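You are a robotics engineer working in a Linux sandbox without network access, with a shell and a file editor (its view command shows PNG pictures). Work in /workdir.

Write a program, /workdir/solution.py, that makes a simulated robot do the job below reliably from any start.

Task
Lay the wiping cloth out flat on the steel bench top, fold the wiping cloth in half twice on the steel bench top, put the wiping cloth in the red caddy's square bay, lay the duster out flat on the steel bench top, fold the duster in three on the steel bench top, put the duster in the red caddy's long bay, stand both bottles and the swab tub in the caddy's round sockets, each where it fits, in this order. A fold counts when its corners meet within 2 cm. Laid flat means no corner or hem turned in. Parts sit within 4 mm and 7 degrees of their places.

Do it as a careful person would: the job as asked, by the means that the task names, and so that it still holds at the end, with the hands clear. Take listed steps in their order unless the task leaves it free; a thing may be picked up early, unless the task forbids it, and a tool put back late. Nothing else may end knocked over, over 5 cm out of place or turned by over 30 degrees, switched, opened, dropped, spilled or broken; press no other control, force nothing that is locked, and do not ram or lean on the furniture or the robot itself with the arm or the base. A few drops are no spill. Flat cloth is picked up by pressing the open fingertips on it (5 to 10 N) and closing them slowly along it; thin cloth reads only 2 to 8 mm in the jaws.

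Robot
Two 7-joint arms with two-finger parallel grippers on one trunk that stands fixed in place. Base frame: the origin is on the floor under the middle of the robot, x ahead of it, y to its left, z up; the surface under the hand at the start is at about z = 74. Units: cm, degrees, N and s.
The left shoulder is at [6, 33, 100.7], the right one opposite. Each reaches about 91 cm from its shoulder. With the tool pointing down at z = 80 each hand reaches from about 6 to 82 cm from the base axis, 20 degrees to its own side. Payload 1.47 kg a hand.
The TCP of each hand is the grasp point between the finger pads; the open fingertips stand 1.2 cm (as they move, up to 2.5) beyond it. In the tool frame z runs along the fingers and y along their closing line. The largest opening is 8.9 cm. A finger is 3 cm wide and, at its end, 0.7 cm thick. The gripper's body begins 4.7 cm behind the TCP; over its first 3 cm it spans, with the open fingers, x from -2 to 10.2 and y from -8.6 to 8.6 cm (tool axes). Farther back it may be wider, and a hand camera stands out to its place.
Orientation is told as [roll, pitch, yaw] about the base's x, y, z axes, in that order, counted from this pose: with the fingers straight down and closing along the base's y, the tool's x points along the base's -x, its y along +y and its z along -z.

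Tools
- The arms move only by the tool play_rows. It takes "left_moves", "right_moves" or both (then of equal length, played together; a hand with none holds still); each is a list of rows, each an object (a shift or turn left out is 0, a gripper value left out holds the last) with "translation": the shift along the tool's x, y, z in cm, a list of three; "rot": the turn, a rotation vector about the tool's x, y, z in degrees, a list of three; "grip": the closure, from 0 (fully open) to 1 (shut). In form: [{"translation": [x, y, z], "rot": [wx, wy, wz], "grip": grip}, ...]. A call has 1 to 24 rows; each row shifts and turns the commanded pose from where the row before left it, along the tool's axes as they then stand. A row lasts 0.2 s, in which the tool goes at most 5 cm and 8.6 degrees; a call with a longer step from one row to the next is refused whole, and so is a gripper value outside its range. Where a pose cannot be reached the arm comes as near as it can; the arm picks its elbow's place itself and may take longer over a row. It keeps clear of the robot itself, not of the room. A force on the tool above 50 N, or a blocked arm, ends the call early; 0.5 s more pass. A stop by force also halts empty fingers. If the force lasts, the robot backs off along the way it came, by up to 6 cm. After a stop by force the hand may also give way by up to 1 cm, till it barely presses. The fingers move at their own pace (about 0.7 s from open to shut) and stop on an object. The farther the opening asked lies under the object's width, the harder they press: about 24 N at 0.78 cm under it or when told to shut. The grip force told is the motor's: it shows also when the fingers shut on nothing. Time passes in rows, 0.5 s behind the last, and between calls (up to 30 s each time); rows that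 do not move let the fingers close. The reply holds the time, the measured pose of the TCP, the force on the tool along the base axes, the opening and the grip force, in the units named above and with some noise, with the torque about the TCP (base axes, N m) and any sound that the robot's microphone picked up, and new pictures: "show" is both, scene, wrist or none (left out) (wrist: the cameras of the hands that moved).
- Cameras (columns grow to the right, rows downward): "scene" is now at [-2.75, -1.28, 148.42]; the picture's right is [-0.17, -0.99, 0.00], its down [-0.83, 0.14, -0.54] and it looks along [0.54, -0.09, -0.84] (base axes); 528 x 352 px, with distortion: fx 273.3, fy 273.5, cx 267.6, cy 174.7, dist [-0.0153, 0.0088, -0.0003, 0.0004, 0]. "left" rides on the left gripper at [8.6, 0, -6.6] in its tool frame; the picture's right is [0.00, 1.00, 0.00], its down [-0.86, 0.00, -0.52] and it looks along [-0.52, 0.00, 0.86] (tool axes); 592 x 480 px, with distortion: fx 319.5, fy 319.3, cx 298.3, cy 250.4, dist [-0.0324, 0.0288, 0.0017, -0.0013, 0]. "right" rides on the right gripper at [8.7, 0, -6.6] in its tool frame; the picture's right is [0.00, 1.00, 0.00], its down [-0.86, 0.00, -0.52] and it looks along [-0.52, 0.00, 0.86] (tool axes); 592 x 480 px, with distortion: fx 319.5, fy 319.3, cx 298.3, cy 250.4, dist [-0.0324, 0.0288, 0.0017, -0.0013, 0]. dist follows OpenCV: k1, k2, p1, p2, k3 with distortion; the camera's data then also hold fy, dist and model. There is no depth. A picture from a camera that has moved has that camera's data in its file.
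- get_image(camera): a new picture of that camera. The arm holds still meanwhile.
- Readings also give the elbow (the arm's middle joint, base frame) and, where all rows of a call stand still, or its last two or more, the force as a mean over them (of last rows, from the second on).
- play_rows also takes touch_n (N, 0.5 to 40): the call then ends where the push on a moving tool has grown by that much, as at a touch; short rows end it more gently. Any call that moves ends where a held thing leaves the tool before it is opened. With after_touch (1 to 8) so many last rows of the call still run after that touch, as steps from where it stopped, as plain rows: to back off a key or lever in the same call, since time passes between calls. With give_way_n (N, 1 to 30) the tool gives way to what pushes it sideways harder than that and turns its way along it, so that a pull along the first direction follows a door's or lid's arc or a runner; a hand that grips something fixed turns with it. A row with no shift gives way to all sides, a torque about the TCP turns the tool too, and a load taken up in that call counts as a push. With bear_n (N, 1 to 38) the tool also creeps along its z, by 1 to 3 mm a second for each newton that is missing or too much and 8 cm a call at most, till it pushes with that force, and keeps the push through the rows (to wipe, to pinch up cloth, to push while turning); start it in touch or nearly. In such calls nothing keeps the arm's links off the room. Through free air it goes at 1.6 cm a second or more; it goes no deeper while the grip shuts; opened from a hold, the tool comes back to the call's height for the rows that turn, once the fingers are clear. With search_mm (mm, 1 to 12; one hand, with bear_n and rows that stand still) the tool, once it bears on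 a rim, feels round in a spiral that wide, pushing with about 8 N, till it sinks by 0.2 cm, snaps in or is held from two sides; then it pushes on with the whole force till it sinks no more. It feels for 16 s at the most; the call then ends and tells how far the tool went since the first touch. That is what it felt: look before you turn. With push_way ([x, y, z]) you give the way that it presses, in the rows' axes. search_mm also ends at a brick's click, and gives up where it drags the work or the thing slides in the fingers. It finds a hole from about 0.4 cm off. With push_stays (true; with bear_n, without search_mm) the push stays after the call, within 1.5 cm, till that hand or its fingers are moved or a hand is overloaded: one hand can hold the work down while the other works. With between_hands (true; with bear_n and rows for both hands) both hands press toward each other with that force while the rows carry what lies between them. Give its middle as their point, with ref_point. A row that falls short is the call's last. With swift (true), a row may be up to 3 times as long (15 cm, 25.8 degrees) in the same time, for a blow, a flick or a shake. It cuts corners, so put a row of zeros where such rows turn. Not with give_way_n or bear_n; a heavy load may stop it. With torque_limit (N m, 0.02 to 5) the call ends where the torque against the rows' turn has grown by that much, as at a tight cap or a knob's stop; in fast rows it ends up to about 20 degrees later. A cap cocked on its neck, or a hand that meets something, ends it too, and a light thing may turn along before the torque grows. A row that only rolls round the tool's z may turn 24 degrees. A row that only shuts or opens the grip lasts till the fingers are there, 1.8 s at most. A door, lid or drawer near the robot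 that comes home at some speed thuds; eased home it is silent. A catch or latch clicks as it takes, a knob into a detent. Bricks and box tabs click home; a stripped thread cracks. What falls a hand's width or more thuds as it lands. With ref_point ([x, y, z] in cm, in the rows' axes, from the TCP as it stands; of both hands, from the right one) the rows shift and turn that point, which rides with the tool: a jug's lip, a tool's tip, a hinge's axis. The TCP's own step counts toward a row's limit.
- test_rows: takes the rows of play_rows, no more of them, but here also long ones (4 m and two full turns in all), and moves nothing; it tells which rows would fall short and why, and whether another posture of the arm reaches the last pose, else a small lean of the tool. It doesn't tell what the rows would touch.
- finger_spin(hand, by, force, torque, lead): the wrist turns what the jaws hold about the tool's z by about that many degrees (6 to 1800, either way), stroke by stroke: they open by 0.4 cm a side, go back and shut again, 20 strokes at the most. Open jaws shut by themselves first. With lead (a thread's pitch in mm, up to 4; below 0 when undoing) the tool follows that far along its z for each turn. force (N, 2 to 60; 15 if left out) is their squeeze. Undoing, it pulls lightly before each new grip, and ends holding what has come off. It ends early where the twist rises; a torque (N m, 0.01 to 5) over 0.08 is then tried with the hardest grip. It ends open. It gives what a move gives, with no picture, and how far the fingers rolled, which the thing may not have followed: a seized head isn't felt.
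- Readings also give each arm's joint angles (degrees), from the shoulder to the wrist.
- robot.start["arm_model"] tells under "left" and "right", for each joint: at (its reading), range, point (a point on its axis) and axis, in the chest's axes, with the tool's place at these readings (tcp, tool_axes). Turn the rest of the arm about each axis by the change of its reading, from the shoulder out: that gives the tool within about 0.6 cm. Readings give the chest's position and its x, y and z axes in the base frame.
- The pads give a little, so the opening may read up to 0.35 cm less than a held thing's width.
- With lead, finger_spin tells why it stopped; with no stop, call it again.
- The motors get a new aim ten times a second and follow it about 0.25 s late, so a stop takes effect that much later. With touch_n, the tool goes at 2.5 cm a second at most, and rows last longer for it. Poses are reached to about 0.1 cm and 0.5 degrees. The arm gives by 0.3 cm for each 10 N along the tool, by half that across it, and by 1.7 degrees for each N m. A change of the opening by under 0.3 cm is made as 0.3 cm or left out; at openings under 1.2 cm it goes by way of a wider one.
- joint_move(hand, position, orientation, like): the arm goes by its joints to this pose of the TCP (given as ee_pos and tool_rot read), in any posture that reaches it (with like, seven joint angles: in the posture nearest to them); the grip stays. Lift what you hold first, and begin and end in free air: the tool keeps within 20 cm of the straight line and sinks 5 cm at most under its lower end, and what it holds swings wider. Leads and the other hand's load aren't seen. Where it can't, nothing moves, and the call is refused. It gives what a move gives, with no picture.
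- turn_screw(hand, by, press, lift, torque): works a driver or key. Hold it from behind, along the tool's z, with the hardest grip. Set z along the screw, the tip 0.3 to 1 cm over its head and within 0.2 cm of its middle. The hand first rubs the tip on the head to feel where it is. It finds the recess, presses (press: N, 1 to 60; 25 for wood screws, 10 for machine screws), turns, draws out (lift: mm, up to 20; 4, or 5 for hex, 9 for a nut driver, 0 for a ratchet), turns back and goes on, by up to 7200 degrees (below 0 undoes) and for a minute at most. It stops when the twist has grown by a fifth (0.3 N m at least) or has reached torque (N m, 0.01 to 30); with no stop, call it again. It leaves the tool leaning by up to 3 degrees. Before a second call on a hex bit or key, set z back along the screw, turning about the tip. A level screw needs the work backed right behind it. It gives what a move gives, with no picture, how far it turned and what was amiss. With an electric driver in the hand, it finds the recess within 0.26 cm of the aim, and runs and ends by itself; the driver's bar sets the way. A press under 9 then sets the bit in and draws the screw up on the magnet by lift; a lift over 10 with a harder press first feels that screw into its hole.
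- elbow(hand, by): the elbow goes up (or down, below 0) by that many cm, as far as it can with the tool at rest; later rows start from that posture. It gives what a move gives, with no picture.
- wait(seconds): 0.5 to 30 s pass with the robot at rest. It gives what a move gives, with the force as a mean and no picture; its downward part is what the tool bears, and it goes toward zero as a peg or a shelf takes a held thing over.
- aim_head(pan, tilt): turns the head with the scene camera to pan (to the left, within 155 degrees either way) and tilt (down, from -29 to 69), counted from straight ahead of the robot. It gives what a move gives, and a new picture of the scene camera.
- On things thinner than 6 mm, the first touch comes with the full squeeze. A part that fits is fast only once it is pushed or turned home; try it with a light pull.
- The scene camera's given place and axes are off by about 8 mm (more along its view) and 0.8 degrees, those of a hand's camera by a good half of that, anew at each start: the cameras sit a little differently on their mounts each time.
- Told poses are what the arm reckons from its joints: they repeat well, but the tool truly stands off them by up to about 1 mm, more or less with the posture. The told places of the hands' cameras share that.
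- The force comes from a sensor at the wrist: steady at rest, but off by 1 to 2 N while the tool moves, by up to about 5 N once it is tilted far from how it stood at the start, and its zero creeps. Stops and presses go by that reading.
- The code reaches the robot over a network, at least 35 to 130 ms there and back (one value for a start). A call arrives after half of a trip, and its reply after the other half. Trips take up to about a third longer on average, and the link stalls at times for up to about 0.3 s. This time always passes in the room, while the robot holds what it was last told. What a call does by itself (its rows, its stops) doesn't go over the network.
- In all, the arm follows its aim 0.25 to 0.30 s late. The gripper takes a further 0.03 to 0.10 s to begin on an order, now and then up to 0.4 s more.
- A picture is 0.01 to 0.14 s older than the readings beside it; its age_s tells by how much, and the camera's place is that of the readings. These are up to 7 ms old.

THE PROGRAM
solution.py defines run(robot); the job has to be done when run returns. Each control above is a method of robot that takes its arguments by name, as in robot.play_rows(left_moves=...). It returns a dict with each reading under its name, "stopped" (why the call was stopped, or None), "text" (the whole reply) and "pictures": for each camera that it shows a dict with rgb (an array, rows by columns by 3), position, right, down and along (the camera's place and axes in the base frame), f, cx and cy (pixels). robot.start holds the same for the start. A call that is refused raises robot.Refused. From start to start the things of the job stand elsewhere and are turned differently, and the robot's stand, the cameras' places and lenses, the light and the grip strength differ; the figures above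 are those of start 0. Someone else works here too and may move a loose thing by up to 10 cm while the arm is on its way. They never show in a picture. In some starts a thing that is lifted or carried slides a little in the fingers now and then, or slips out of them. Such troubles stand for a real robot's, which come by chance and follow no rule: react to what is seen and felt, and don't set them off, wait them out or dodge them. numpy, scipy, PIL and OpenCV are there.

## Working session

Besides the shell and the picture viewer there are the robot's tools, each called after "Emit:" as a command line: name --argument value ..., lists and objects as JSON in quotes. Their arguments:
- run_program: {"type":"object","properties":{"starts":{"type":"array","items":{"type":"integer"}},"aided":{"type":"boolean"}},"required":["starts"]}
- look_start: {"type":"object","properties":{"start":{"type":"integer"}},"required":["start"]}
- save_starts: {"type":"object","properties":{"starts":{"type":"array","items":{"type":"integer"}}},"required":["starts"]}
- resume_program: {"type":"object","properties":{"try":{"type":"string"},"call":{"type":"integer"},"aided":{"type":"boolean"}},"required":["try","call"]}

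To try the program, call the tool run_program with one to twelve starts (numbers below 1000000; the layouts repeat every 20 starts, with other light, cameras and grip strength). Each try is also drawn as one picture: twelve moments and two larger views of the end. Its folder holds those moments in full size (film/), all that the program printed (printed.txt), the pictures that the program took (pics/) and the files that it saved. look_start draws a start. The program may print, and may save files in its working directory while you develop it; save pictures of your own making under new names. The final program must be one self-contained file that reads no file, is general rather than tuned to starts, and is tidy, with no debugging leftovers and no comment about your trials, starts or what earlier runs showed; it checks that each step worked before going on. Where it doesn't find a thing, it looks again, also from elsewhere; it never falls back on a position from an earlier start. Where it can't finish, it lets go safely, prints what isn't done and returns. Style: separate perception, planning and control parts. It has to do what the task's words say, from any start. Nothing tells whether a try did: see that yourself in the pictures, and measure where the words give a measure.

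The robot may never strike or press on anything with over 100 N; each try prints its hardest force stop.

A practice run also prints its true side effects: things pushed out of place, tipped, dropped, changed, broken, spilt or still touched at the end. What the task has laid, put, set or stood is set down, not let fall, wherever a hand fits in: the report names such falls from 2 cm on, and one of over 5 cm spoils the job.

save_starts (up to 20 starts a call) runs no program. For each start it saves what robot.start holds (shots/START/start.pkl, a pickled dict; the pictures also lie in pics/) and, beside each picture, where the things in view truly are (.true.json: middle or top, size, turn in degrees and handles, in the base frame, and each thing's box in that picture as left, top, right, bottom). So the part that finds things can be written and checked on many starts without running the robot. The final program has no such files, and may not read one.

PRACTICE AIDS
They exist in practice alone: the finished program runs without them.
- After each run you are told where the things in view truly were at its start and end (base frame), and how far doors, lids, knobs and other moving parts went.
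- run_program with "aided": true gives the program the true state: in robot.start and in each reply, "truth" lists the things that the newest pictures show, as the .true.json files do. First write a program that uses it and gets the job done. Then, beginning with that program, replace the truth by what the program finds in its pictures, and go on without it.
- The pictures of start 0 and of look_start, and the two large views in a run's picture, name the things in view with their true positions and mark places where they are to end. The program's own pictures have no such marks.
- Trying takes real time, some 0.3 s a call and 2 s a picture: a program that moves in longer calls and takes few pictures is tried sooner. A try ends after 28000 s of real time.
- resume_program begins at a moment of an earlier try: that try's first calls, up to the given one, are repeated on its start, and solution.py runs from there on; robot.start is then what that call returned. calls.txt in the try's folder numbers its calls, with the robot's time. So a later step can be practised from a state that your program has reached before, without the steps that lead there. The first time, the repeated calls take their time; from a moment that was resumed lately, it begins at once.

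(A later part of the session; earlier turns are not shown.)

```bash
cd /workdir; cat src/h_arms.py src/i_place.py
```

```text
# ================================================================ control

TIME_ALLOWED = 3000.0
SMALL_TURN = 30.0
FELL_SHORT = "a hand fell short"


class Arms:
    """Moves the two hands and takes pictures."""

    def __init__(self, robot):
        self.robot = robot
        self.readings = dict(robot.start)
        self.mounts = {}
        self.lane = (-41.0, 48.0)
        self.deadline = self.readings["time"] + TIME_ALLOWED

    def call(self, tool, **arguments):
        if self.readings["time"] > self.deadline:
            raise OutOfTime("the job takes too long")
        try:
            reply = getattr(self.robot, tool)(**arguments)
        except self.robot.Refused as refusal:
            raise Trouble(f"{tool} was refused: {refusal}") from refusal
        self.readings.update(reply)
        return reply

    def look(self, camera):
        picture = self.call("get_image", camera=camera)["pictures"][camera]
        return View(picture, camera, self.mounts.get(camera, np.zeros(6)))

    def opening(self, hand):
        return self.readings[hand + "_grip_width"]

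    def force(self, hand):
        return np.array(self.readings[hand + "_wrist_force"], float)

    def pose(self, hand):
        tcp = np.array(self.readings[hand + "_ee_pos"], float)
        turn = Rotation.from_euler("xyz", self.readings[hand + "_tool_rot"], degrees=True)
        along = turn.apply([0, 0, -1])
        lean = unit(along[:2]) * math.degrees(math.acos(min(1.0, -along[2])))
        level = Rotation.from_rotvec([-lean[1], lean[0], 0], degrees=True) * turn
        roll = self.readings[hand + "_joint angles"][6] * (1 if hand == "left" else -1)
        return Pose(tcp + FINGERTIP * along, wrap(heading(level.apply([1, 0, 0])), middle_yaw(hand, tcp) + roll), lean)

    def poses(self, hands=HANDS):
        return {hand: self.pose(hand) for hand in hands}

    def play(self, rows, **options):
        return self.call("play_rows", **{hand + "_moves": moves for hand, moves in rows.items()}, **options)

    def rows(self, hand, path):
        rows, last = [], self.pose(hand)
        for pose in path:
            rows.append({"translation": (last.axes.T @ (pose.tcp - last.tcp)).tolist(),
                         "rot": Rotation.from_matrix(last.axes.T @ pose.axes).as_rotvec(degrees=True).tolist()})
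            if pose.gap is not None:
                rows[-1]["grip"] = closure(pose.gap)
            last = pose
        return rows

    def follow(self, waypoints, step=4.2, turn=7.5, **options):
        """Move through waypoints (hand -> Pose) on straight lines. Returns why it was stopped, or None."""
        last, path = self.poses(waypoints[0]), []
        for goal in waypoints:
            goal = {hand: within_reach(hand, pose) for hand, pose in goal.items()}
            count = max(math.ceil(max(apart(goal[hand].tcp, last[hand].tcp) / step, 1,
                                      math.hypot(goal[hand].yaw - last[hand].yaw,
                                                 apart(goal[hand].lean, last[hand].lean)) / turn)) for hand in goal)
            path += [{hand: last[hand].blend(goal[hand], (k + 1) / count) for hand in goal} for k in range(count)]
            last = goal
        for first in range(0, len(path), 24):
            part = path[first:first + 24]
            stopped = self.play({hand: self.rows(hand, [row[hand] for row in part]) for hand in last},
                                **options)["stopped"]
            if stopped:
                return stopped
            if any(apart(self.pose(hand).tip, pose.tip) > 1.5 for hand, pose in part[-1].items()):
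                return FELL_SHORT
        return None

    def move(self, *waypoints, **options):
        stopped = self.follow(waypoints, **options)
        if stopped:
            raise Trouble(stopped)

    def elbow_out(self, hand):
        """How far the elbow stands sideways off the line from the shoulder to the hand."""
        shoulder = SHOULDERS[hand][:2]
        return abs(across(unit(self.pose(hand).xy - shoulder)) @ (self.readings[hand + "_elbow"][:2] - shoulder))

    def set_upright(self, hand, pose):
        """Take a hand to a pose by its joints, with its elbow upright."""
        turn = Rotation.from_matrix(pose.axes @ np.diag([-1.0, 1.0, -1.0])).as_euler("xyz", degrees=True)
        self.call("joint_move", hand=hand, position=pose.tcp.tolist(), orientation=turn.tolist(),
                  like=upright_posture(hand, pose))

    def spin(self, yaws):
        """Turn hands on the spot, and set right the arms that have drifted into a twisted posture."""
        for hand, yaw in yaws.items():
            twisted = self.elbow_out(hand) > 9 or abs(self.readings[hand + "_joint angles"][4]) > 60
            if twisted or abs(yaw - self.pose(hand).yaw) > SMALL_TURN:
                self.set_upright(hand, self.pose(hand).but(yaw=yaw))

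    def fly(self, *waypoints):
        """Move through free air. Where that falls short, set the arms upright and go on."""
        stopped = self.follow(waypoints)
        if stopped == FELL_SHORT:
            for hand, pose in self.poses(waypoints[0]).items():
                self.set_upright(hand, pose.raised_to(max(pose.tip[2], TRAVEL_HEIGHT)))
            stopped = self.follow(waypoints)
        if stopped:
            raise Trouble(stopped)

    def travel(self, goals):
        """Take hands up, over and down to their goals, keeping them off each other."""
        goals = {hand: within_reach(hand, pose) for hand, pose in goals.items()}
        if any(self.pose(hand).tip[2] < TRAVEL_HEIGHT - 1 for hand in goals):
            self.move({hand: pose.raised_to(max(pose.tip[2], TRAVEL_HEIGHT)) for hand, pose in self.poses(goals).items()})
        over = {hand: pose.raised_to(max(pose.tip[2], TRAVEL_HEIGHT)) for hand, pose in goals.items()}
        yaws = {hand: pose.yaw for hand, pose in goals.items()}
        turned = {hand: self.pose(hand).but(yaw=yaw) for hand, yaw in yaws.items()}
        unturned = {hand: pose.but(yaw=self.pose(hand).yaw) for hand, pose in over.items()}
        if not self._may_spin(turned) or not self._free([turned, over]):
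            there = self._free([unturned, over]) and all(wrist_strain(*item) < 165 for item in unturned.items())
            self.fly(unturned if there else {hand: aside(hand, pose) for hand, pose in self.poses().items()})
        self.spin(yaws)
        self.fly(over, goals)

    def _may_spin(self, turned):
        now = self.poses()
        spinning = [hand for hand, pose in turned.items() if abs(pose.yaw - now[hand].yaw) > SMALL_TURN]
        return not spinning or (apart(now["left"].xy, now["right"].xy) > 25 and all(
            self.lane[0] < now[hand].xy[1] < self.lane[1] and wrist_strain(hand, turned[hand]) < 165 for hand in spinning))

    def _free(self, waypoints):
        last = self.poses()
        for goal in waypoints:
            goal = {**last, **goal}
            for share in np.linspace(0.1, 1, 10):
                if hands_room({hand: last[hand].blend(goal[hand], share) for hand in HANDS}) < 0.5:
                    return False
            last = goal
        return True

    def open(self, hands, gap):
        self.play({hand: [{"grip": closure(gap)}] * 2 for hand in hands})

    def rise(self, hands, by=8.0):
        self.follow([{hand: pose.moved(up=by) for hand, pose in self.poses(hands).items()}], step=2.5)

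    def _onto_cloth(self, poses, top):
        self.follow([{hand: pose.raised_to(top + 0.4 - fingers_short(pose.gap or 0) + 0.025 * apart(pose.lean, 0))
                      for hand, pose in poses.items()}], step=3)

    def _bear(self, force, *phases):
        """Press on cloth. In each phase the fingers go through some openings while the hands shift evenly.

        The robot stops when cloth leaves the opening fingers; the remaining rows are then played on."""
        rows = {hand: [{}] * 3 for hand in phases[0]}
        for phase in phases:
            for hand, (gaps, shift) in phase.items():
                step = (self.pose(hand).axes.T @ at(np.divide(shift, len(gaps)), 0)).tolist()
                rows[hand] += [{"grip": closure(gap), "translation": step} for gap in gaps]
        for _ in range(3):
            stopped = self.play({hand: moves + [{}] * 2 for hand, moves in rows.items()}, bear_n=force)["stopped"]
            row = re.search(r"row (\d+).*left the tool", stopped or "")
            if not row:
                break
            rows = {hand: moves[int(row[1]) - 1:] for hand, moves in rows.items()}

    def pinch(self, grips, force, top=TABLE + 0.2, shifts=None, slack=0.0):
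        """Press the open fingertips on cloth and shut them along it. Tells whether every hand holds some."""
        self._onto_cloth(grips, top)
        self._bear(force, {hand: (np.linspace(pose.gap, 0, 7)[1:], (shifts or {}).get(hand, (0, 0)))
                           for hand, pose in grips.items()})
        for _ in range(3):
            before = {hand: self.opening(hand) for hand in grips}
            if max(before.values()) < 0.35:
                break
            self.play({hand: [{"grip": 1.0}] * 3 for hand in grips}, bear_n=3.0)
            if all(before[hand] - self.opening(hand) < 0.05 for hand in grips):
                break
        poses = self.poses(grips)
        middle = np.mean([pose.xy for pose in poses.values()], axis=0)
        self.follow([{hand: pose.moved(slack * unit(middle - pose.xy), up=1.5) for hand, pose in poses.items()}], step=0.8)
        return self.hold_cloth(grips)

    def lift_hem(self, grips, out, nip, top=TABLE + 0.2):
        """Pin cloth with the inner fingertips and turn its edge up between the fingers. Tells whether every hand holds it."""
        self._onto_cloth(grips, top)
        self.play({hand: [{}] * 6 for hand in grips}, bear_n=nip.force)
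        self.play({hand: self.rows(hand, hem_turning(self.pose(hand), out, nip)) + [{}] * 2 for hand in grips})
        self.rise(grips, 1.5)
        return self.hold_cloth(grips)

    def squeeze(self, hand):
        """Shut a hand on cloth that stands up between its fingers. Returns the opening."""
        self.play({hand: [{"grip": closure(gap)} for gap in np.linspace(self.opening(hand), 0, 6)[1:]] + [{}] * 3})
        return self.opening(hand)

    def hold_cloth(self, hands):
        return all(self.opening(hand) > 0.04 for hand in hands)

    def smooth(self, poses, strokes, force=7.0, tilt=1.2):
        """Hold cloth down with one finger of each hand and stroke it outward with the other by opening the hands.

        The hands first draw the cloth between them straight; they `tilt` so that the holding finger presses harder."""
        def phase(begin, end, count):
            return {hand: (np.linspace(begin[hand], end[hand], count + 1)[1:], stroke.way * (end[hand] - begin[hand]) / 2)
                    for hand, stroke in strokes.items()}

        self._onto_cloth({hand: pose.but(lean=pose.lean + tilt * strokes[hand].way) for hand, pose in poses.items()},
                         TABLE + 0.1)
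        middle = np.mean([pose.xy for pose in poses.values()], axis=0)
        shut, wide = {hand: pose.gap for hand, pose in poses.items()}, {hand: strokes[hand].gap for hand in poses}
        draw = {hand: ([shut[hand]] * 3, 0.6 * unit(pose.xy - middle)) for hand, pose in poses.items()}
        on_tip = {hand: apart(stroke.start, stroke.corner) + shut[hand] / 2 - CRIMP_MARGIN if stroke.crimps else stroke.gap
                  for hand, stroke in strokes.items()}
        self._bear(force, draw, phase(shut, on_tip, 8))
        if any(stroke.crimps for stroke in strokes.values()):
            arched = {hand: on_tip[hand] - 3.6 * stroke.crimps for hand, stroke in strokes.items()}
            self._bear(force, phase(on_tip, arched, 6), phase(arched, arched, 2), phase(arched, wide, 8))
        self.rise(poses, 6.0)

    def unpinch(self, hands, gap, force=5.0, top=TABLE):
        """Let go by opening the fingers while they press on the cloth, which draws out the pinched ridge."""
        self._onto_cloth(self.poses(hands), top)
        self._bear(force, dict.fromkeys(hands, (np.linspace(0, gap, 7)[1:], (0, 0))))
        self.rise(hands)

    def unpinch_tips(self, outward):
        """Let go of pinched tips. The inner fingers draw the cloth back from them, so that they can't tip over
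        and tuck under, and then take out the slack."""
        self._onto_cloth(self.poses(outward), max(max(self.pose(hand).tip[2] for hand in outward) - 1.5, TABLE + 0.1))
        self._bear(5.0, *({hand: (gaps, shift * way) for hand, way in outward.items()}
                          for gaps, shift in ((np.linspace(0, 4.0, 7)[1:], -2.0), ([4.0] * 3, -2.0), ([4.0] * 6, 6.3))))
        self.rise(outward)

    def sweep_free(self, gap, shift, up):
        """Let go with both hands of what stands up between the fingers, and brush it over."""
        self.open(HANDS, gap)
        self.follow([{hand: pose.moved(shift, up) for hand, pose in self.poses().items()}], step=1.0)
        self.rise(HANDS)

    def let_go(self, hands, gap):
        """Let go by opening the fingers where they are."""
        self.open(hands, gap)
        self.rise(hands)

    def feel_down(self, hand, z, force=3.0):
        """Lower a hand until it touches something, to z at the lowest. Returns the height of its tip."""
        self.follow([{hand: self.pose(hand).raised_to(z)}], step=0.3, touch_n=force)
        return self.pose(hand).tip[2]

    def slide(self, hand, grip, shift, force=4.0, top=TABLE + 0.5):
        """Press on a cloth and push it along."""
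        self._onto_cloth({hand: grip}, top)
        self._bear(force, {hand: ([grip.gap] * min(19, math.ceil(apart(shift, 0) / 1.5) + 1), shift)})
        self.rise([hand])

    def empty_hands(self):
        """Lower whatever the hands hold until it rests, and let go of it."""
        holding = [hand for hand in HANDS if self.hold_cloth([hand]) and self.readings[hand + "_finger_force"] > 8]
        if len(holding) == 2:
            self.follow([{hand: pose.raised_to(TABLE + 4) for hand, pose in self.poses().items()}], step=0.5, touch_n=4.0)
        for hand in holding:
            self.feel_down(hand, TABLE + 1.0, 4.0)
            self.open([hand], min(self.opening(hand) + 3.0, WIDEST))
        self.follow([{hand: pose.raised_to(max(pose.tip[2], TRAVEL_HEIGHT)) for hand, pose in self.poses().items()}], step=2.5)

    def tauten(self, longest):
        """Draw the hands apart until the cloth between them is straight, or else to `longest`. Returns their distance."""
        line = unit(self.pose("left").xy - self.pose("right").xy)

        def span():
            return apart(self.pose("left").xy, self.pose("right").xy)

        def tension():
            return float((self.force("right") - self.force("left"))[:2] @ line) / 2

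        def widen(by, **options):
            self.follow([{hand: self.pose(hand).moved(line * way * by / 2) for hand, way in zip(HANDS, (1, -1))}],
                        **options)

        slack = tension()
        for _ in range(6):
            if span() > longest - 0.3 or not self.hold_cloth(HANDS):
                break
            widen(min(9.0, longest - span()), step=0.2, touch_n=2.2)
            if tension() - slack > 0.6:
                widen(-0.2)
                break
        return span()


def closure(gap):
    return float(np.clip(1 - gap / WIDEST, 0, 1))


# ================================================================ the job

class Workplace:
    """Knows the bench, the caddy, where the containers stand and the free part of the bench top."""

    def __init__(self, arms):
        self.arms = arms
        self.bench = self.caddy = self.centre = None
        self.containers = {}

    def survey(self):
        """Find the bench and the caddy, and set the hands' cameras right by views of the caddy from several sides."""
        arms = self.arms
        out_of_sight = {"left": np.array([32.0, 45.0, 106.0]), "right": np.array([35.0, -40.0, 106.0])}
        arms.move({hand: Pose(tip, middle_yaw(hand, tip) + np.clip(arms.pose(hand).yaw - middle_yaw(hand, tip), -150, 150))
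                   for hand, tip in out_of_sight.items()})
        scene, rough, bench = self.overview()
        arms.lane = (bench.right + 5, bench.left - 3)
        views = []
        for shift, yaw, height, lean in (((0, 4), 70, 36, 0), ((8, 0), 180, 28, 0), ((12, 0), 180, 34, 25),
                                         ((0, 4), 180, 36, 0), ((0, 2), 290, 36, 0)):
            arms.travel({"right": Pose(at(rough.middle + shift, TABLE + height), yaw, np.array([lean, 0.0]), WIDEST)})
            views.append(arms.look("right"))
        arms.travel({"right": Pose(at([32, rough.middle[1] - 5], TABLE + 34), 180)})
        for yaw in (180, 270):
            arms.travel({"left": Pose(at(rough.middle + [2, 30], TABLE + 34), yaw, np.array([0.0, -20.0]), WIDEST)})
            views.append(arms.look("left"))
        self.caddy, mounts = fit_caddy(views, rough, HANDS)
        arms.mounts.update({**mounts, **fit_mount(scene, self.caddy)})
        dx, dy = self.caddy.middle - rough.middle
        self.bench = Bench(bench.near + dx, bench.far + dx, bench.right + dy, bench.left + dy)
        self.centre = work_centre(self.bench, self.caddy)
        for container in CONTAINERS:
            seen = list(filter(None, (find_standing(view, container, self.bench) for view in views)))
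            agreed = [one.foot for one, other in itertools.permutations(seen, 2) if one.agrees(other)]
            if agreed:
                self.containers[container] = np.median(agreed, axis=0)

    def overview(self):
        """A view from the head, and the caddy and the bench roughly as it shows them."""
        for aim in (None, (-12, 57), (-25, 52), (0, 50), (-12, 64)):
            if aim:
                self.arms.call("aim_head", pan=aim[0], tilt=aim[1])
            scene = self.arms.look("scene")
            rough = rough_caddy(scene)
            if rough is not None:
                with contextlib.suppress(Trouble):
                    return scene, rough, find_bench(scene, rough)
        raise Trouble("the caddy and the bench are not in view")

    def rest(self, hand):
        """Where a hand waits."""
        y = max(self.centre[1] + 30, 38) if hand == "left" else min(self.centre[1] - 32, -12)
        return Pose(at([36, y], TABLE + 24), 180 if hand == "right" else 270, gap=WIDEST)

    def search(self, container):
        """Look from one place after another until two views agree on how a container stands or lies."""
        sightings = []
        for shift, lean in (((14, 8), 28), ((14, -8), 28), ((14, 22), 28), ((24, 8), 40), ((24, -8), 40), ((2, 0), 10),
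                            ((4, 16), 10), ((4, 32), 10), ((20, 30), 35), ((4, -14), 10)):
            pose = Pose(at(self.caddy.middle + shift, TABLE + 30), 180, np.array([lean, 0.0]), WIDEST)
            self.arms.travel({"left": self.rest("left"), "right": pose})
            view = self.arms.look("right")
            new = list(filter(None, (find(view, container, self.bench) for find in (find_standing, find_lying))))
            for sighting in new:
                if any(map(sighting.agrees, sightings)):
                    return sighting
            sightings += new
        raise Trouble(f"the {container.name} is not found")

    def free_spots(self):
        """Places near the middle of the bench top with nothing about them."""
        scene = self.arms.look("scene")
        spots = [self.centre + [dx, dy] for dy in (-10, -2, 6) for dx in (4, -4, 12)]
        return [spot for spot in spots if not shows_cloth(scene, spot, 9) and self.caddy.gap(spot)[0] > 10
                and all(apart(spot, other) > 13 for other in self.containers.values())]

    def caddy_has_moved(self):
        return caddy_has_moved(self.arms.look("scene"), self.caddy)

    def look_at_caddy(self):
        """Find the caddy anew, as it may have been moved."""
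        for height, yaw in ((42, 180), (48, 150), (48, 210)):
            self.arms.travel({"left": self.rest("left"), "right": view_pose("right", self.caddy.middle, yaw, height)})
            view = self.arms.look("right")
            for guess in (self.caddy, rough_caddy(view)):
                if guess is not None:
                    with contextlib.suppress(Trouble):
                        self.caddy = fit_caddy([view], replace(guess, half=self.caddy.half))[0]
                        return
        raise Trouble("the caddy is not in view")

    def socket(self, container):
        """The middle of the floor of a container's socket: by its rim from close by, or else by the caddy's outline."""
        for _ in range(2):
            near = self.caddy.place(container.socket)
            self.arms.travel({"left": self.rest("left"), "right": Pose(at(near - [4, 0], TRAVEL_HEIGHT), 180, gap=WIDEST)})
            view = self.arms.look("right")
            seen = find_socket(view, container, near, 0.8)
            if seen is not None and apart(seen, near) < 0.6 and not caddy_has_moved(view, self.caddy):
                return at(seen, CADDY_FLOOR)
            self.look_at_caddy()
        return at(self.caddy.place(container.socket), CADDY_FLOOR)
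```

```bash
cd /workdir; cat src/g_clothplan.py
```

```text
@dataclass(frozen=True)
class Nip:
    """A way to pinch cloth: how far inside of its outline, how wide, how hard, how far the hand goes inward
    as it shuts, and by how much it leans so that the outer finger is the lower one."""
    inset: float
    gap: float
    force: float
    shift: float = 0.0
    tilt: float = 0.0

    @property
    def depth(self):
        """How far inside of the outline the inner finger stands."""
        return self.inset + self.gap / 2


@dataclass(frozen=True)
class Cloth:
    """A square cloth and the heading at which the hands reach its folds best. Folded, it has a size, may be off that
    by a `tolerance` in its bay, is taken by an edge with one of the `lips`, and then reads at least so `thick`."""
    name: str
    colour: str
    side: float
    heading: float
    folded: tuple
    tolerance: float
    lips: tuple
    thick: float
    bay: Bay


WIPING_CLOTH = Cloth("wiping cloth", "blue", 29.7, 20.0, (14.85, 14.85), 2.2,
                     (Nip(1.1, 4.2, 8.0, 2.1, 6.0), Nip(1.4, 4.8, 8.0, 2.4, 6.0)), 0.3, SQUARE_BAY)
DUSTER = Cloth("duster", "yellow", 26.9, -12.0, (26.9, 9.0), 2.8,
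               (Nip(0.95, 3.7, 7.0, tilt=5.0), Nip(1.3, 4.3, 7.0, tilt=4.5), Nip(1.6, 4.9, 9.0, tilt=5.0)), 0.225, LONG_BAY)
FOLD_TOLERANCE = 1.7
HEM_TURN = ((2.9, None), (2.5, None), (2.25, None), (2.1, -1), (1.95, 6), (1.8, 13), (1.5, 18), (1.1, 16), (0.7, 10),
            (0.3, 4), (0, 0))
HEM_NIPS = (Nip(0.8, 3.5, 7.0, tilt=2.4), Nip(0.95, 3.7, 7.0, tilt=2.2), Nip(0.7, 3.4, 9.0, tilt=2.8))
TIP_NIPS = (Nip(1.4, 4.0, 8.0, 0.7), Nip(1.8, 5.0, 10.0, 0.7), Nip(2.2, 5.6, 13.0, 0.7))
RIDGE_NIPS = (Nip(2.5, 4.5, 8.0), Nip(3.2, 4.5, 10.0), Nip(2.8, 5.2, 12.0))
TENT_NIPS = (Nip(2.2, 4.5, 12.0), Nip(2.0, 4.6, 16.0), Nip(2.4, 4.8, 20.0))
TENT_HEIGHT, TENT_SLOPE = 7.5, 21.0
CRIMP_MARGIN = 0.9


def work_centre(bench, caddy):
    """A free place on the bench top where the hands reach all corners of a cloth."""
    y = max(caddy.corners()[:, 1].max() + 25, 3.0)
    near_corner = np.array([0.0, y]) + 19.6 * toward(WIPING_CLOTH.heading + 135) - SHOULDERS["left"][:2]
    clear_of_shoulder = math.sqrt(max((NEAREST + 0.5) ** 2 - near_corner[1] ** 2, 0)) - near_corner[0]
    return np.array([max(bench.near + 22, 44.0, clear_of_shoulder), y])


def unevenness(patch, cloth):
    """By how many cm a cloth is off lying flat; large where it isn't open."""
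    quad = fit_quad(patch)
    if quad is None or patch.area < 0.6 * cloth.side ** 2:
        return 10.0
    lacking = cloth.side - hem_lengths(patch, quad).min()
    return max(quad.dents.max(), 0.7 * (cloth.side - quad.sides.min()), quad.waviness, 0.4 * quad.skew,
               min(2 * (lacking - 1.15), 0.7 * lacking))


def lies_open(patch, cloth, flipped):
    """Whether a cloth is open enough for smoothing. After a flip its faults lie on top, so they may be greater."""
    return unevenness(patch, cloth) < (9 if flipped else 6) and (flipped or patch.area > 0.74 * cloth.side ** 2)


def lies_folded(patch):
    """Whether a cloth lies in neat layers, so that none of its corners is bare."""
    quad = fit_quad(patch)
    return quad is not None and max(quad.dents.max(), 1.5 * quad.waviness) < 1.3 and quad.sides.min() > 7


def fold_error(quad, length, width):
    """By how many cm a folded cloth is off a rectangle of the size that it should have."""
    if quad is None:
        return 10.0
    sides = np.roll(quad.sides, int(quad.sides[0] + quad.sides[2] < quad.sides[1] + quad.sides[3]))
    over = sides - [length, width, length, width]
    return max(1.2 * over.max(), -0.8 * over.min(), 0.8 * quad.dents.max(), 1.2 * quad.waviness, 0.7 * quad.skew)


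def pinch_poses(hand, spot, direction, gap):
    """The poses in reach that pinch at a spot along a direction with both fingertips level."""
    yaw = closing_yaw(hand, spot, direction)
    poses = [Pose(at(spot, TABLE), yaw + half, lean * toward(yaw), gap)
             for half in (0, -180, 180) for lean in (0, 6, -6, 12, -12, 20, -20)]
    return [pose for pose in poses if wrist_strain(hand, pose) < 163 and in_reach(hand, pose.moved(up=9))]


def easiest_grips(choices, later=lambda hand, pose: pose):
    """One pose a hand from its choices, or None. `later` tells how the hand will stand at the end."""
    def effort(hand, pose):
        strain = wrist_strain(hand, later(hand, pose))
        most = max(strain, wrist_strain(hand, pose))
        return most + 8 * apart(pose.lean, 0) + 150 * (most > 155) + 1e4 * (strain > 164)

    options = [dict(zip(choices, poses)) for poses in itertools.product(*choices.values())]
    for effort_sum, k in sorted((sum(effort(*item) for item in poses.items()), k) for k, poses in enumerate(options)):
        if effort_sum < 1e4 and (len(choices) == 1 or hands_room(options[k]) > 1.6):
            return options[k]
    return None


def by_side(first, second, place=lambda thing: thing):
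    """Two things, each for the hand on its side."""
    return dict(zip(HANDS, sorted((first, second), key=lambda thing: -place(thing)[1])))


@dataclass
class Spread:
    """Two grips with the ways from them into the cloth, the hands' turns in the air and the way they then draw.

    With `flip` the cloth comes to lie on its other face, so that what was tucked under shows on top."""
    nip: Nip
    inward: dict
    grips: dict
    turns: dict
    way: np.ndarray
    flip: bool

    def outward(self, poses):
        """The ways in which the pinched tips point when the hands stand like this."""
        return {hand: toward(heading(-self.inward[hand]) + pose.yaw - self.grips[hand].yaw) for hand, pose in poses.items()}


def rim_between(patch, a, b):
    steps = abs(a.index - b.index)
    return min(steps, len(patch.outline) - steps) * OUTLINE_STEP


def spread_choices(patch, quad, cloth):
    """Pairs of tips with how much they promise to open the cloth."""
    if quad is not None and patch.area > 0.72 * cloth.side ** 2:
        tips = quad_tips(patch, quad)
        return [(a.quality * b.quality * math.exp(-abs(cloth.side - side) / 3), a, b)
                for a, b, side in zip(tips, tips[1:] + tips[:1], quad.sides)]
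    choices = []
    for a, b in itertools.combinations(find_tips(patch), 2):
        span = apart(a.place, b.place) / cloth.side
        hem = abs(rim_between(patch, a, b) / cloth.side - 1) < 0.25
        fit = 0.5 if span > 1.04 else (1.0 if hem else 0.7) * min(1.0, 0.35 + span)
        choices.append(((0.1 + a.quality) * (0.1 + b.quality) * fit, a, b))
    return choices


def ranked_pairs(patch, quad, cloth, released):
    """Pairs of tips, best first. Taking the cloth again where it was just released gains little."""
    def worth(promise, a, b):
        again = sum(any(apart(tip.place, place) < 6 for place in released) for tip in (a, b))
        squarely = abs(unit(a.place - b.place) @ toward(cloth.heading + 90))
        return promise * (0.75 + 0.25 * squarely) * (1.0, 0.9, 0.15)[again]

    return sorted(((worth(*choice), *choice[1:]) for choice in spread_choices(patch, quad, cloth)),
                  key=lambda choice: -choice[0])


def plan_spread(patch, cloth, a, b, centre, nip, flip):
    """How to spread a cloth by these two tips, or None where the hands can't take both."""
    tips = by_side(a, b, lambda tip: tip.place)
    spots = {hand: tip.place + nip.inset * tip.inward for hand, tip in tips.items()}
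    line = unit(spots["left"] - spots["right"])
    if apart(*spots.values()) < 11.5 or line[1] < 0.2:
        return None
    ahead = toward(cloth.heading) * np.sign((patch.middle - a.place) @ across(line) + 1e-6)
    swing = cloth.heading + 90 - heading(line)
    out = {"left": toward(cloth.heading + 90), "right": toward(cloth.heading - 90)}
    turns = {hand: swing + wrap(heading(out[hand] * (-0.4 if flip else 1) + ahead) - heading(-tip.inward) - swing)
             for hand, tip in tips.items()}
    grips = easiest_grips({hand: pinch_poses(hand, spots[hand], tip.inward, nip.gap) for hand, tip in tips.items()},
                          lambda hand, pose: Pose(at(centre + 12 * out[hand], TABLE), pose.yaw + turns[hand]))
    inward = {hand: tip.inward for hand, tip in tips.items()}
    return Spread(nip, inward, grips, turns, -ahead if flip else ahead, flip) if grips else None


@dataclass
class Stroke:
    """Where a smoothing stroke for a corner begins, which way it goes and how far the hand opens for it.

    A stroke that crimps halts on the corner's tip and bends the cloth behind it against its curl."""
    corner: np.ndarray
    start: np.ndarray
    way: np.ndarray
    gap: float
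    need: float
    crimps: bool = False


def times_at(corner, strokes):
    return sum(apart(corner, stroke.corner) < 6 for stroke in strokes)


def corner_strokes(patch, quad, cloth, done, curled):
    """A stroke for each corner: out along the diagonal, or across a hem that is turned in there."""
    short = np.maximum(cloth.side - quad.sides, 0)
    along = [unit(quad.corners[(k + 1) % 4] - quad.corners[k]) for k in range(4)]

    def turned_in(k):
        band = [quad.corners[k] + s * along[k] + depth * across(along[k])
                for s in np.arange(2, quad.sides[k] - 2) for depth in np.arange(0.9, 5.0, 0.2)]
        return (short[k - 1] + short[(k + 1) % 4]) * (0.03 + patch.roughness(band))

    hem = max(range(4), key=turned_in)
    widths = {hem: (short[hem - 1], along[hem]), (hem + 1) % 4: (short[(hem + 1) % 4], -along[hem])}
    strokes = []
    for k, (corner, dent) in enumerate(zip(quad.corners, quad.dents)):
        width, inward = widths.get(k, (0.0, None))
        if width > 1.7:
            way = unit(-across(along[hem]) - 0.25 * inward)
            strokes.append(Stroke(corner, corner + 2.0 * inward - np.clip(width + 2.7, 6, 9) * way, way, 8.6, width ** 2))
        else:
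            way, inset = unit(corner - quad.middle), float(np.clip(2 * dent + 2.2, 6.0, 9.0))
            need = dent ** 2 + 0.25 * min(max(short[k], short[k - 1]), 1.7) ** 2
            crimps = curled and 1.05 < dent < 2.2 and times_at(corner, done) == 1
            strokes.append(Stroke(corner, corner - inset * way, way, min(inset + 1.0, 8.6), need, crimps))
    return strokes


def plan_smoothing(patch, cloth, done, curled):
    """Strokes and poses for the two neighbouring corners that need it most, or None.

    Corners that have been stroked before count for less. Where they are known to be `curled` up, they are then crimped."""
    def need(stroke):
        return stroke.need / (1 + times_at(stroke.corner, done)) ** 2

    strokes = corner_strokes(patch, fit_quad(patch), cloth, done, curled)
    for pair in sorted(zip(strokes, strokes[1:] + strokes[:1]), key=lambda pair: -sum(map(need, pair))):
        pair = by_side(*pair, lambda stroke: stroke.start)
        poses = stroke_poses(pair)
        if poses:
            return pair, poses
    return None


def drawing_path(end, way, hang, drag, floor=TABLE):
    """Points along which cloth that hangs `hang` below the fingertips is laid down and drawn `drag` further."""
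    start = end - way * (hang + drag)
    return [at(start, floor + hang + 1.5), at(start + way * (drag + 1.5), floor + hang - 2.5),
            at(end - way * 2.0, floor + 1.6), at(end, floor + 0.8)]


def edge_poses(hand, spot, out, nip):
    """The poses that straddle an edge of a cloth at a spot, with the outer finger the lower one."""
    return [pose.but(lean=pose.lean - nip.tilt * out) for pose in pinch_poses(hand, spot - nip.inset * out, out, nip.gap)]


def hem_turning(pressed, out, nip):
    """Poses in which the inner fingertip stays put while the outer one closes in and rises, turning a hem up."""
    def inner_tip(pose, gap):
        inward = pose.axes[:, 1] * -np.sign(pose.axes[:2, 1] @ out)
        return pose.tip - fingers_short(gap) * pose.axes[:, 2] + inward * gap / 2

    poses = []
    for gap, tilt in HEM_TURN:
        gap *= max(1.0, nip.depth / 2.65)
        tilt = -nip.tilt * (nip.gap + 0.7) / (gap + 0.7) if tilt is None else tilt
        poses.append(pressed.but(gap=gap, lean=pressed.lean + (nip.tilt + tilt) * out))
    return [pose.but(tip=pose.tip + inner_tip(pressed, nip.gap) - inner_tip(pose, max(pose.gap, 0.3))) for pose in poses]


def fold_line(quad, share, way):
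    """The line across a quad at a share of its sides that run nearest to `way`.

    Returns its two ends, the way that those sides truly run, and their length."""
    options = []
    for k in range(4):
        a, b, c, d = np.roll(quad.corners, k, 0)
        options.append((a + share * (d - a), b + share * (c - b), unit(d - a + c - b), (apart(a, d) + apart(b, c)) / 2))
    return max(options, key=lambda option: option[2] @ way)


def hem_grips(first, second, out, nip):
    """Two grips that straddle a hem at its ends, or None."""
    line = unit(second - first)
    spots = by_side(first + 2.2 * line, second - 2.2 * line)
    return easiest_grips({hand: edge_poses(hand, spot, out, nip) for hand, spot in spots.items()})


def flap_path(held, way, radius, height):
    """Poses that carry a hem over in an arc that ends at a height. The hands then lean, so that the hem isn't bent."""
    hinge = np.mean([pose.xy for pose in held.values()], axis=0) + radius * way
    path = []
    for angle in (150, 125, 105, 90, 75, 60, 45, 30, 15, 0):
        along, up = radius * toward(angle)
        along = along if angle < 90 else 0.85 * along
        poses = carried(held, at(hinge + along * way, TABLE + up + np.interp(angle, [0, 90], [height, 0.6])))
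        path.append({hand: pose.but(lean=pose.lean - np.interp(angle, [15, 105], [40, 0]) * way) for hand, pose in poses.items()})
    return path


def flap_strokes(first, second, way):
    """Strokes from both ends of a fold over its flap, which lies toward `way`."""
    line = unit(second - first)
    strokes = [Stroke(end + 9.0 * way, end + 3.0 * inward + 3.0 * way, unit(way - 0.25 * inward), 8.6, 0.0)
               for end, inward in ((first, line), (second, -line))]
    return by_side(*strokes, lambda stroke: stroke.start)


def stroke_poses(strokes):
    return easiest_grips({hand: pinch_poses(hand, stroke.start, stroke.way, 1.0) for hand, stroke in strokes.items()})


def line_grips(first, second, nip):
    """Two grips on a fold line that close across it, or None."""
    line = unit(second - first)
    spots = by_side(first + nip.inset * line, second - nip.inset * line)
    return easiest_grips({hand: pinch_poses(hand, spot, across(line), nip.gap) for hand, spot in spots.items()})


def astride_ridge(grips, right, slope, depth):
    """The left hand astride of a ridge that slopes down from where the right hand holds it."""
    line, angle = unit(grips["left"].xy - grips["right"].xy), math.radians(slope)
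    reach = apart(grips["left"].xy, grips["right"].xy) - 0.4
    along, down = reach * math.cos(angle) - depth * math.sin(angle), reach * math.sin(angle) + depth * math.cos(angle)
    return Pose(right.moved(along * line, up=1.2 - down).tip, grips["left"].yaw, grips["left"].lean - slope * line)


def carried(held, middle, swing=0.0):
    """Hands moved as one, so that the point between their tips is at `middle`, and turned about it."""
    centre = np.mean([pose.tip for pose in held.values()], axis=0)
    turn = Rotation.from_euler("z", swing, degrees=True).as_matrix()
    return {hand: Pose(middle + turn @ (pose.tip - centre), pose.yaw + swing, turn[:2, :2] @ pose.lean)
            for hand, pose in held.items()}


def slanted(held, by):
    """Both hands with the left one raised and the right one lowered by so much, and no farther apart than before."""
    line = held["left"].tip - held["right"].tip
    inward = (apart(line[:2], 0) - math.sqrt(line @ line - (line[2] + 2 * by) ** 2)) / 2 * unit(line[:2])
    return {"left": held["left"].moved(-inward, up=by), "right": held["right"].moved(inward, up=-by)}


def plan_stow(quad, cloth, caddy, nip):
    """Grips on an edge of a folded cloth, the way out over that edge and the length that hangs from them.

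    A square is taken by its near edge, with both hands if they can. A strip is taken by its right end."""
    target, way = caddy.place(cloth.bay.middle), toward(caddy.turn + 180)
    square = cloth.folded[0] == cloth.folded[1]
    first, second, out, length = fold_line(quad, 1.0, toward(cloth.heading + (180 if square else -90)))
    line, edge = unit(second - first), (first + second) / 2
    holds = [by_side(first + 2.3 * line, second - 2.3 * line)] * square + [{"right": edge}]
    hang, swing = length - nip.depth, wrap(heading(way) - heading(out))

    def there(hand, pose, along=0.0, up=0.0):
        side = (pose.xy - edge) @ across(out)
        return Pose(at(target + along * way + side * across(way), TABLE + up), pose.yaw + swing,
                    apart(pose.lean, 0) * toward(heading(pose.lean) + swing))

    def reaching(hand, poses, slack):
        highest = [there(hand, pose, -length / 2, hang + 4) for pose in poses]
        lacking = [apart(within_reach(hand, pose).lean, pose.lean) for pose in highest]
        return [pose for pose, lean in zip(poses, lacking) if lean <= min(lacking) + slack]

    for spots, slack in itertools.product(holds, (3, 7, 13, 50)):
        grips = easiest_grips({hand: reaching(hand, edge_poses(hand, spot, out, nip), slack) for hand, spot in spots.items()}, there)
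        if grips:
            return grips, out, hang
    raise Setback(f"the folded {cloth.name} is out of reach")


def path_into_bay(caddy, cloth, hang):
    """Points along which a hanging cloth is let down behind the far wall of its bay and then drawn in over it."""
    middle, way = caddy.place(cloth.bay.middle), toward(caddy.turn + 180)
    behind, dip = (2.8, 1.6) if cloth.bay is LONG_BAY else (1.4, 0.3)
    start = at(middle - way * (cloth.bay.half[0] + behind), RIM + hang - dip)
    run = at(middle + way * (hang - cloth.folded[0] / 2 + 0.3), CADDY_FLOOR + 1.0) - start
    return [start + [0, 0, dip + 3.0]] + [start + run * [along, along, down] for along, down in
                                          ((0, 0), (0.24, 0.07), (0.5, 0.3), (0.76, 0.68), (0.92, 0.96), (1, 1))]


def peeling_stroke(patch):
    """For a cloth that lies folded corner to corner: a place on the upper corner and a shift that bares the lower one."""
    size, corners = cv2.minEnclosingTriangle(patch.outline.astype(np.float32)[:, None])
    apex, a, b = max((np.roll(corners[:, 0], k, 0) for k in range(3)), key=lambda three: apart(three[1], three[2]))
    if patch.area < 0.8 * size:
        return None
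    inward = unit((a + b) / 2 - apex)
    tip = patch.outline[np.argmin(patch.outline @ inward)]
    return tip + 3.0 * inward, 9.0 * inward


def spot_between_walls(patch, caddy):
    """A place on a cloth that lies in or on the caddy, with none of its walls under it."""
    places = patch.inner_places(2.0)[::7]
    room = np.max([caddy.gap(places)] + [-caddy.beyond(bay, places).max(1) for bay in (SQUARE_BAY, LONG_BAY)], axis=0)
    return places[np.argmax(np.minimum(room, 4.5) + 0.1 * patch.grid.read(patch.inside, places))]
```

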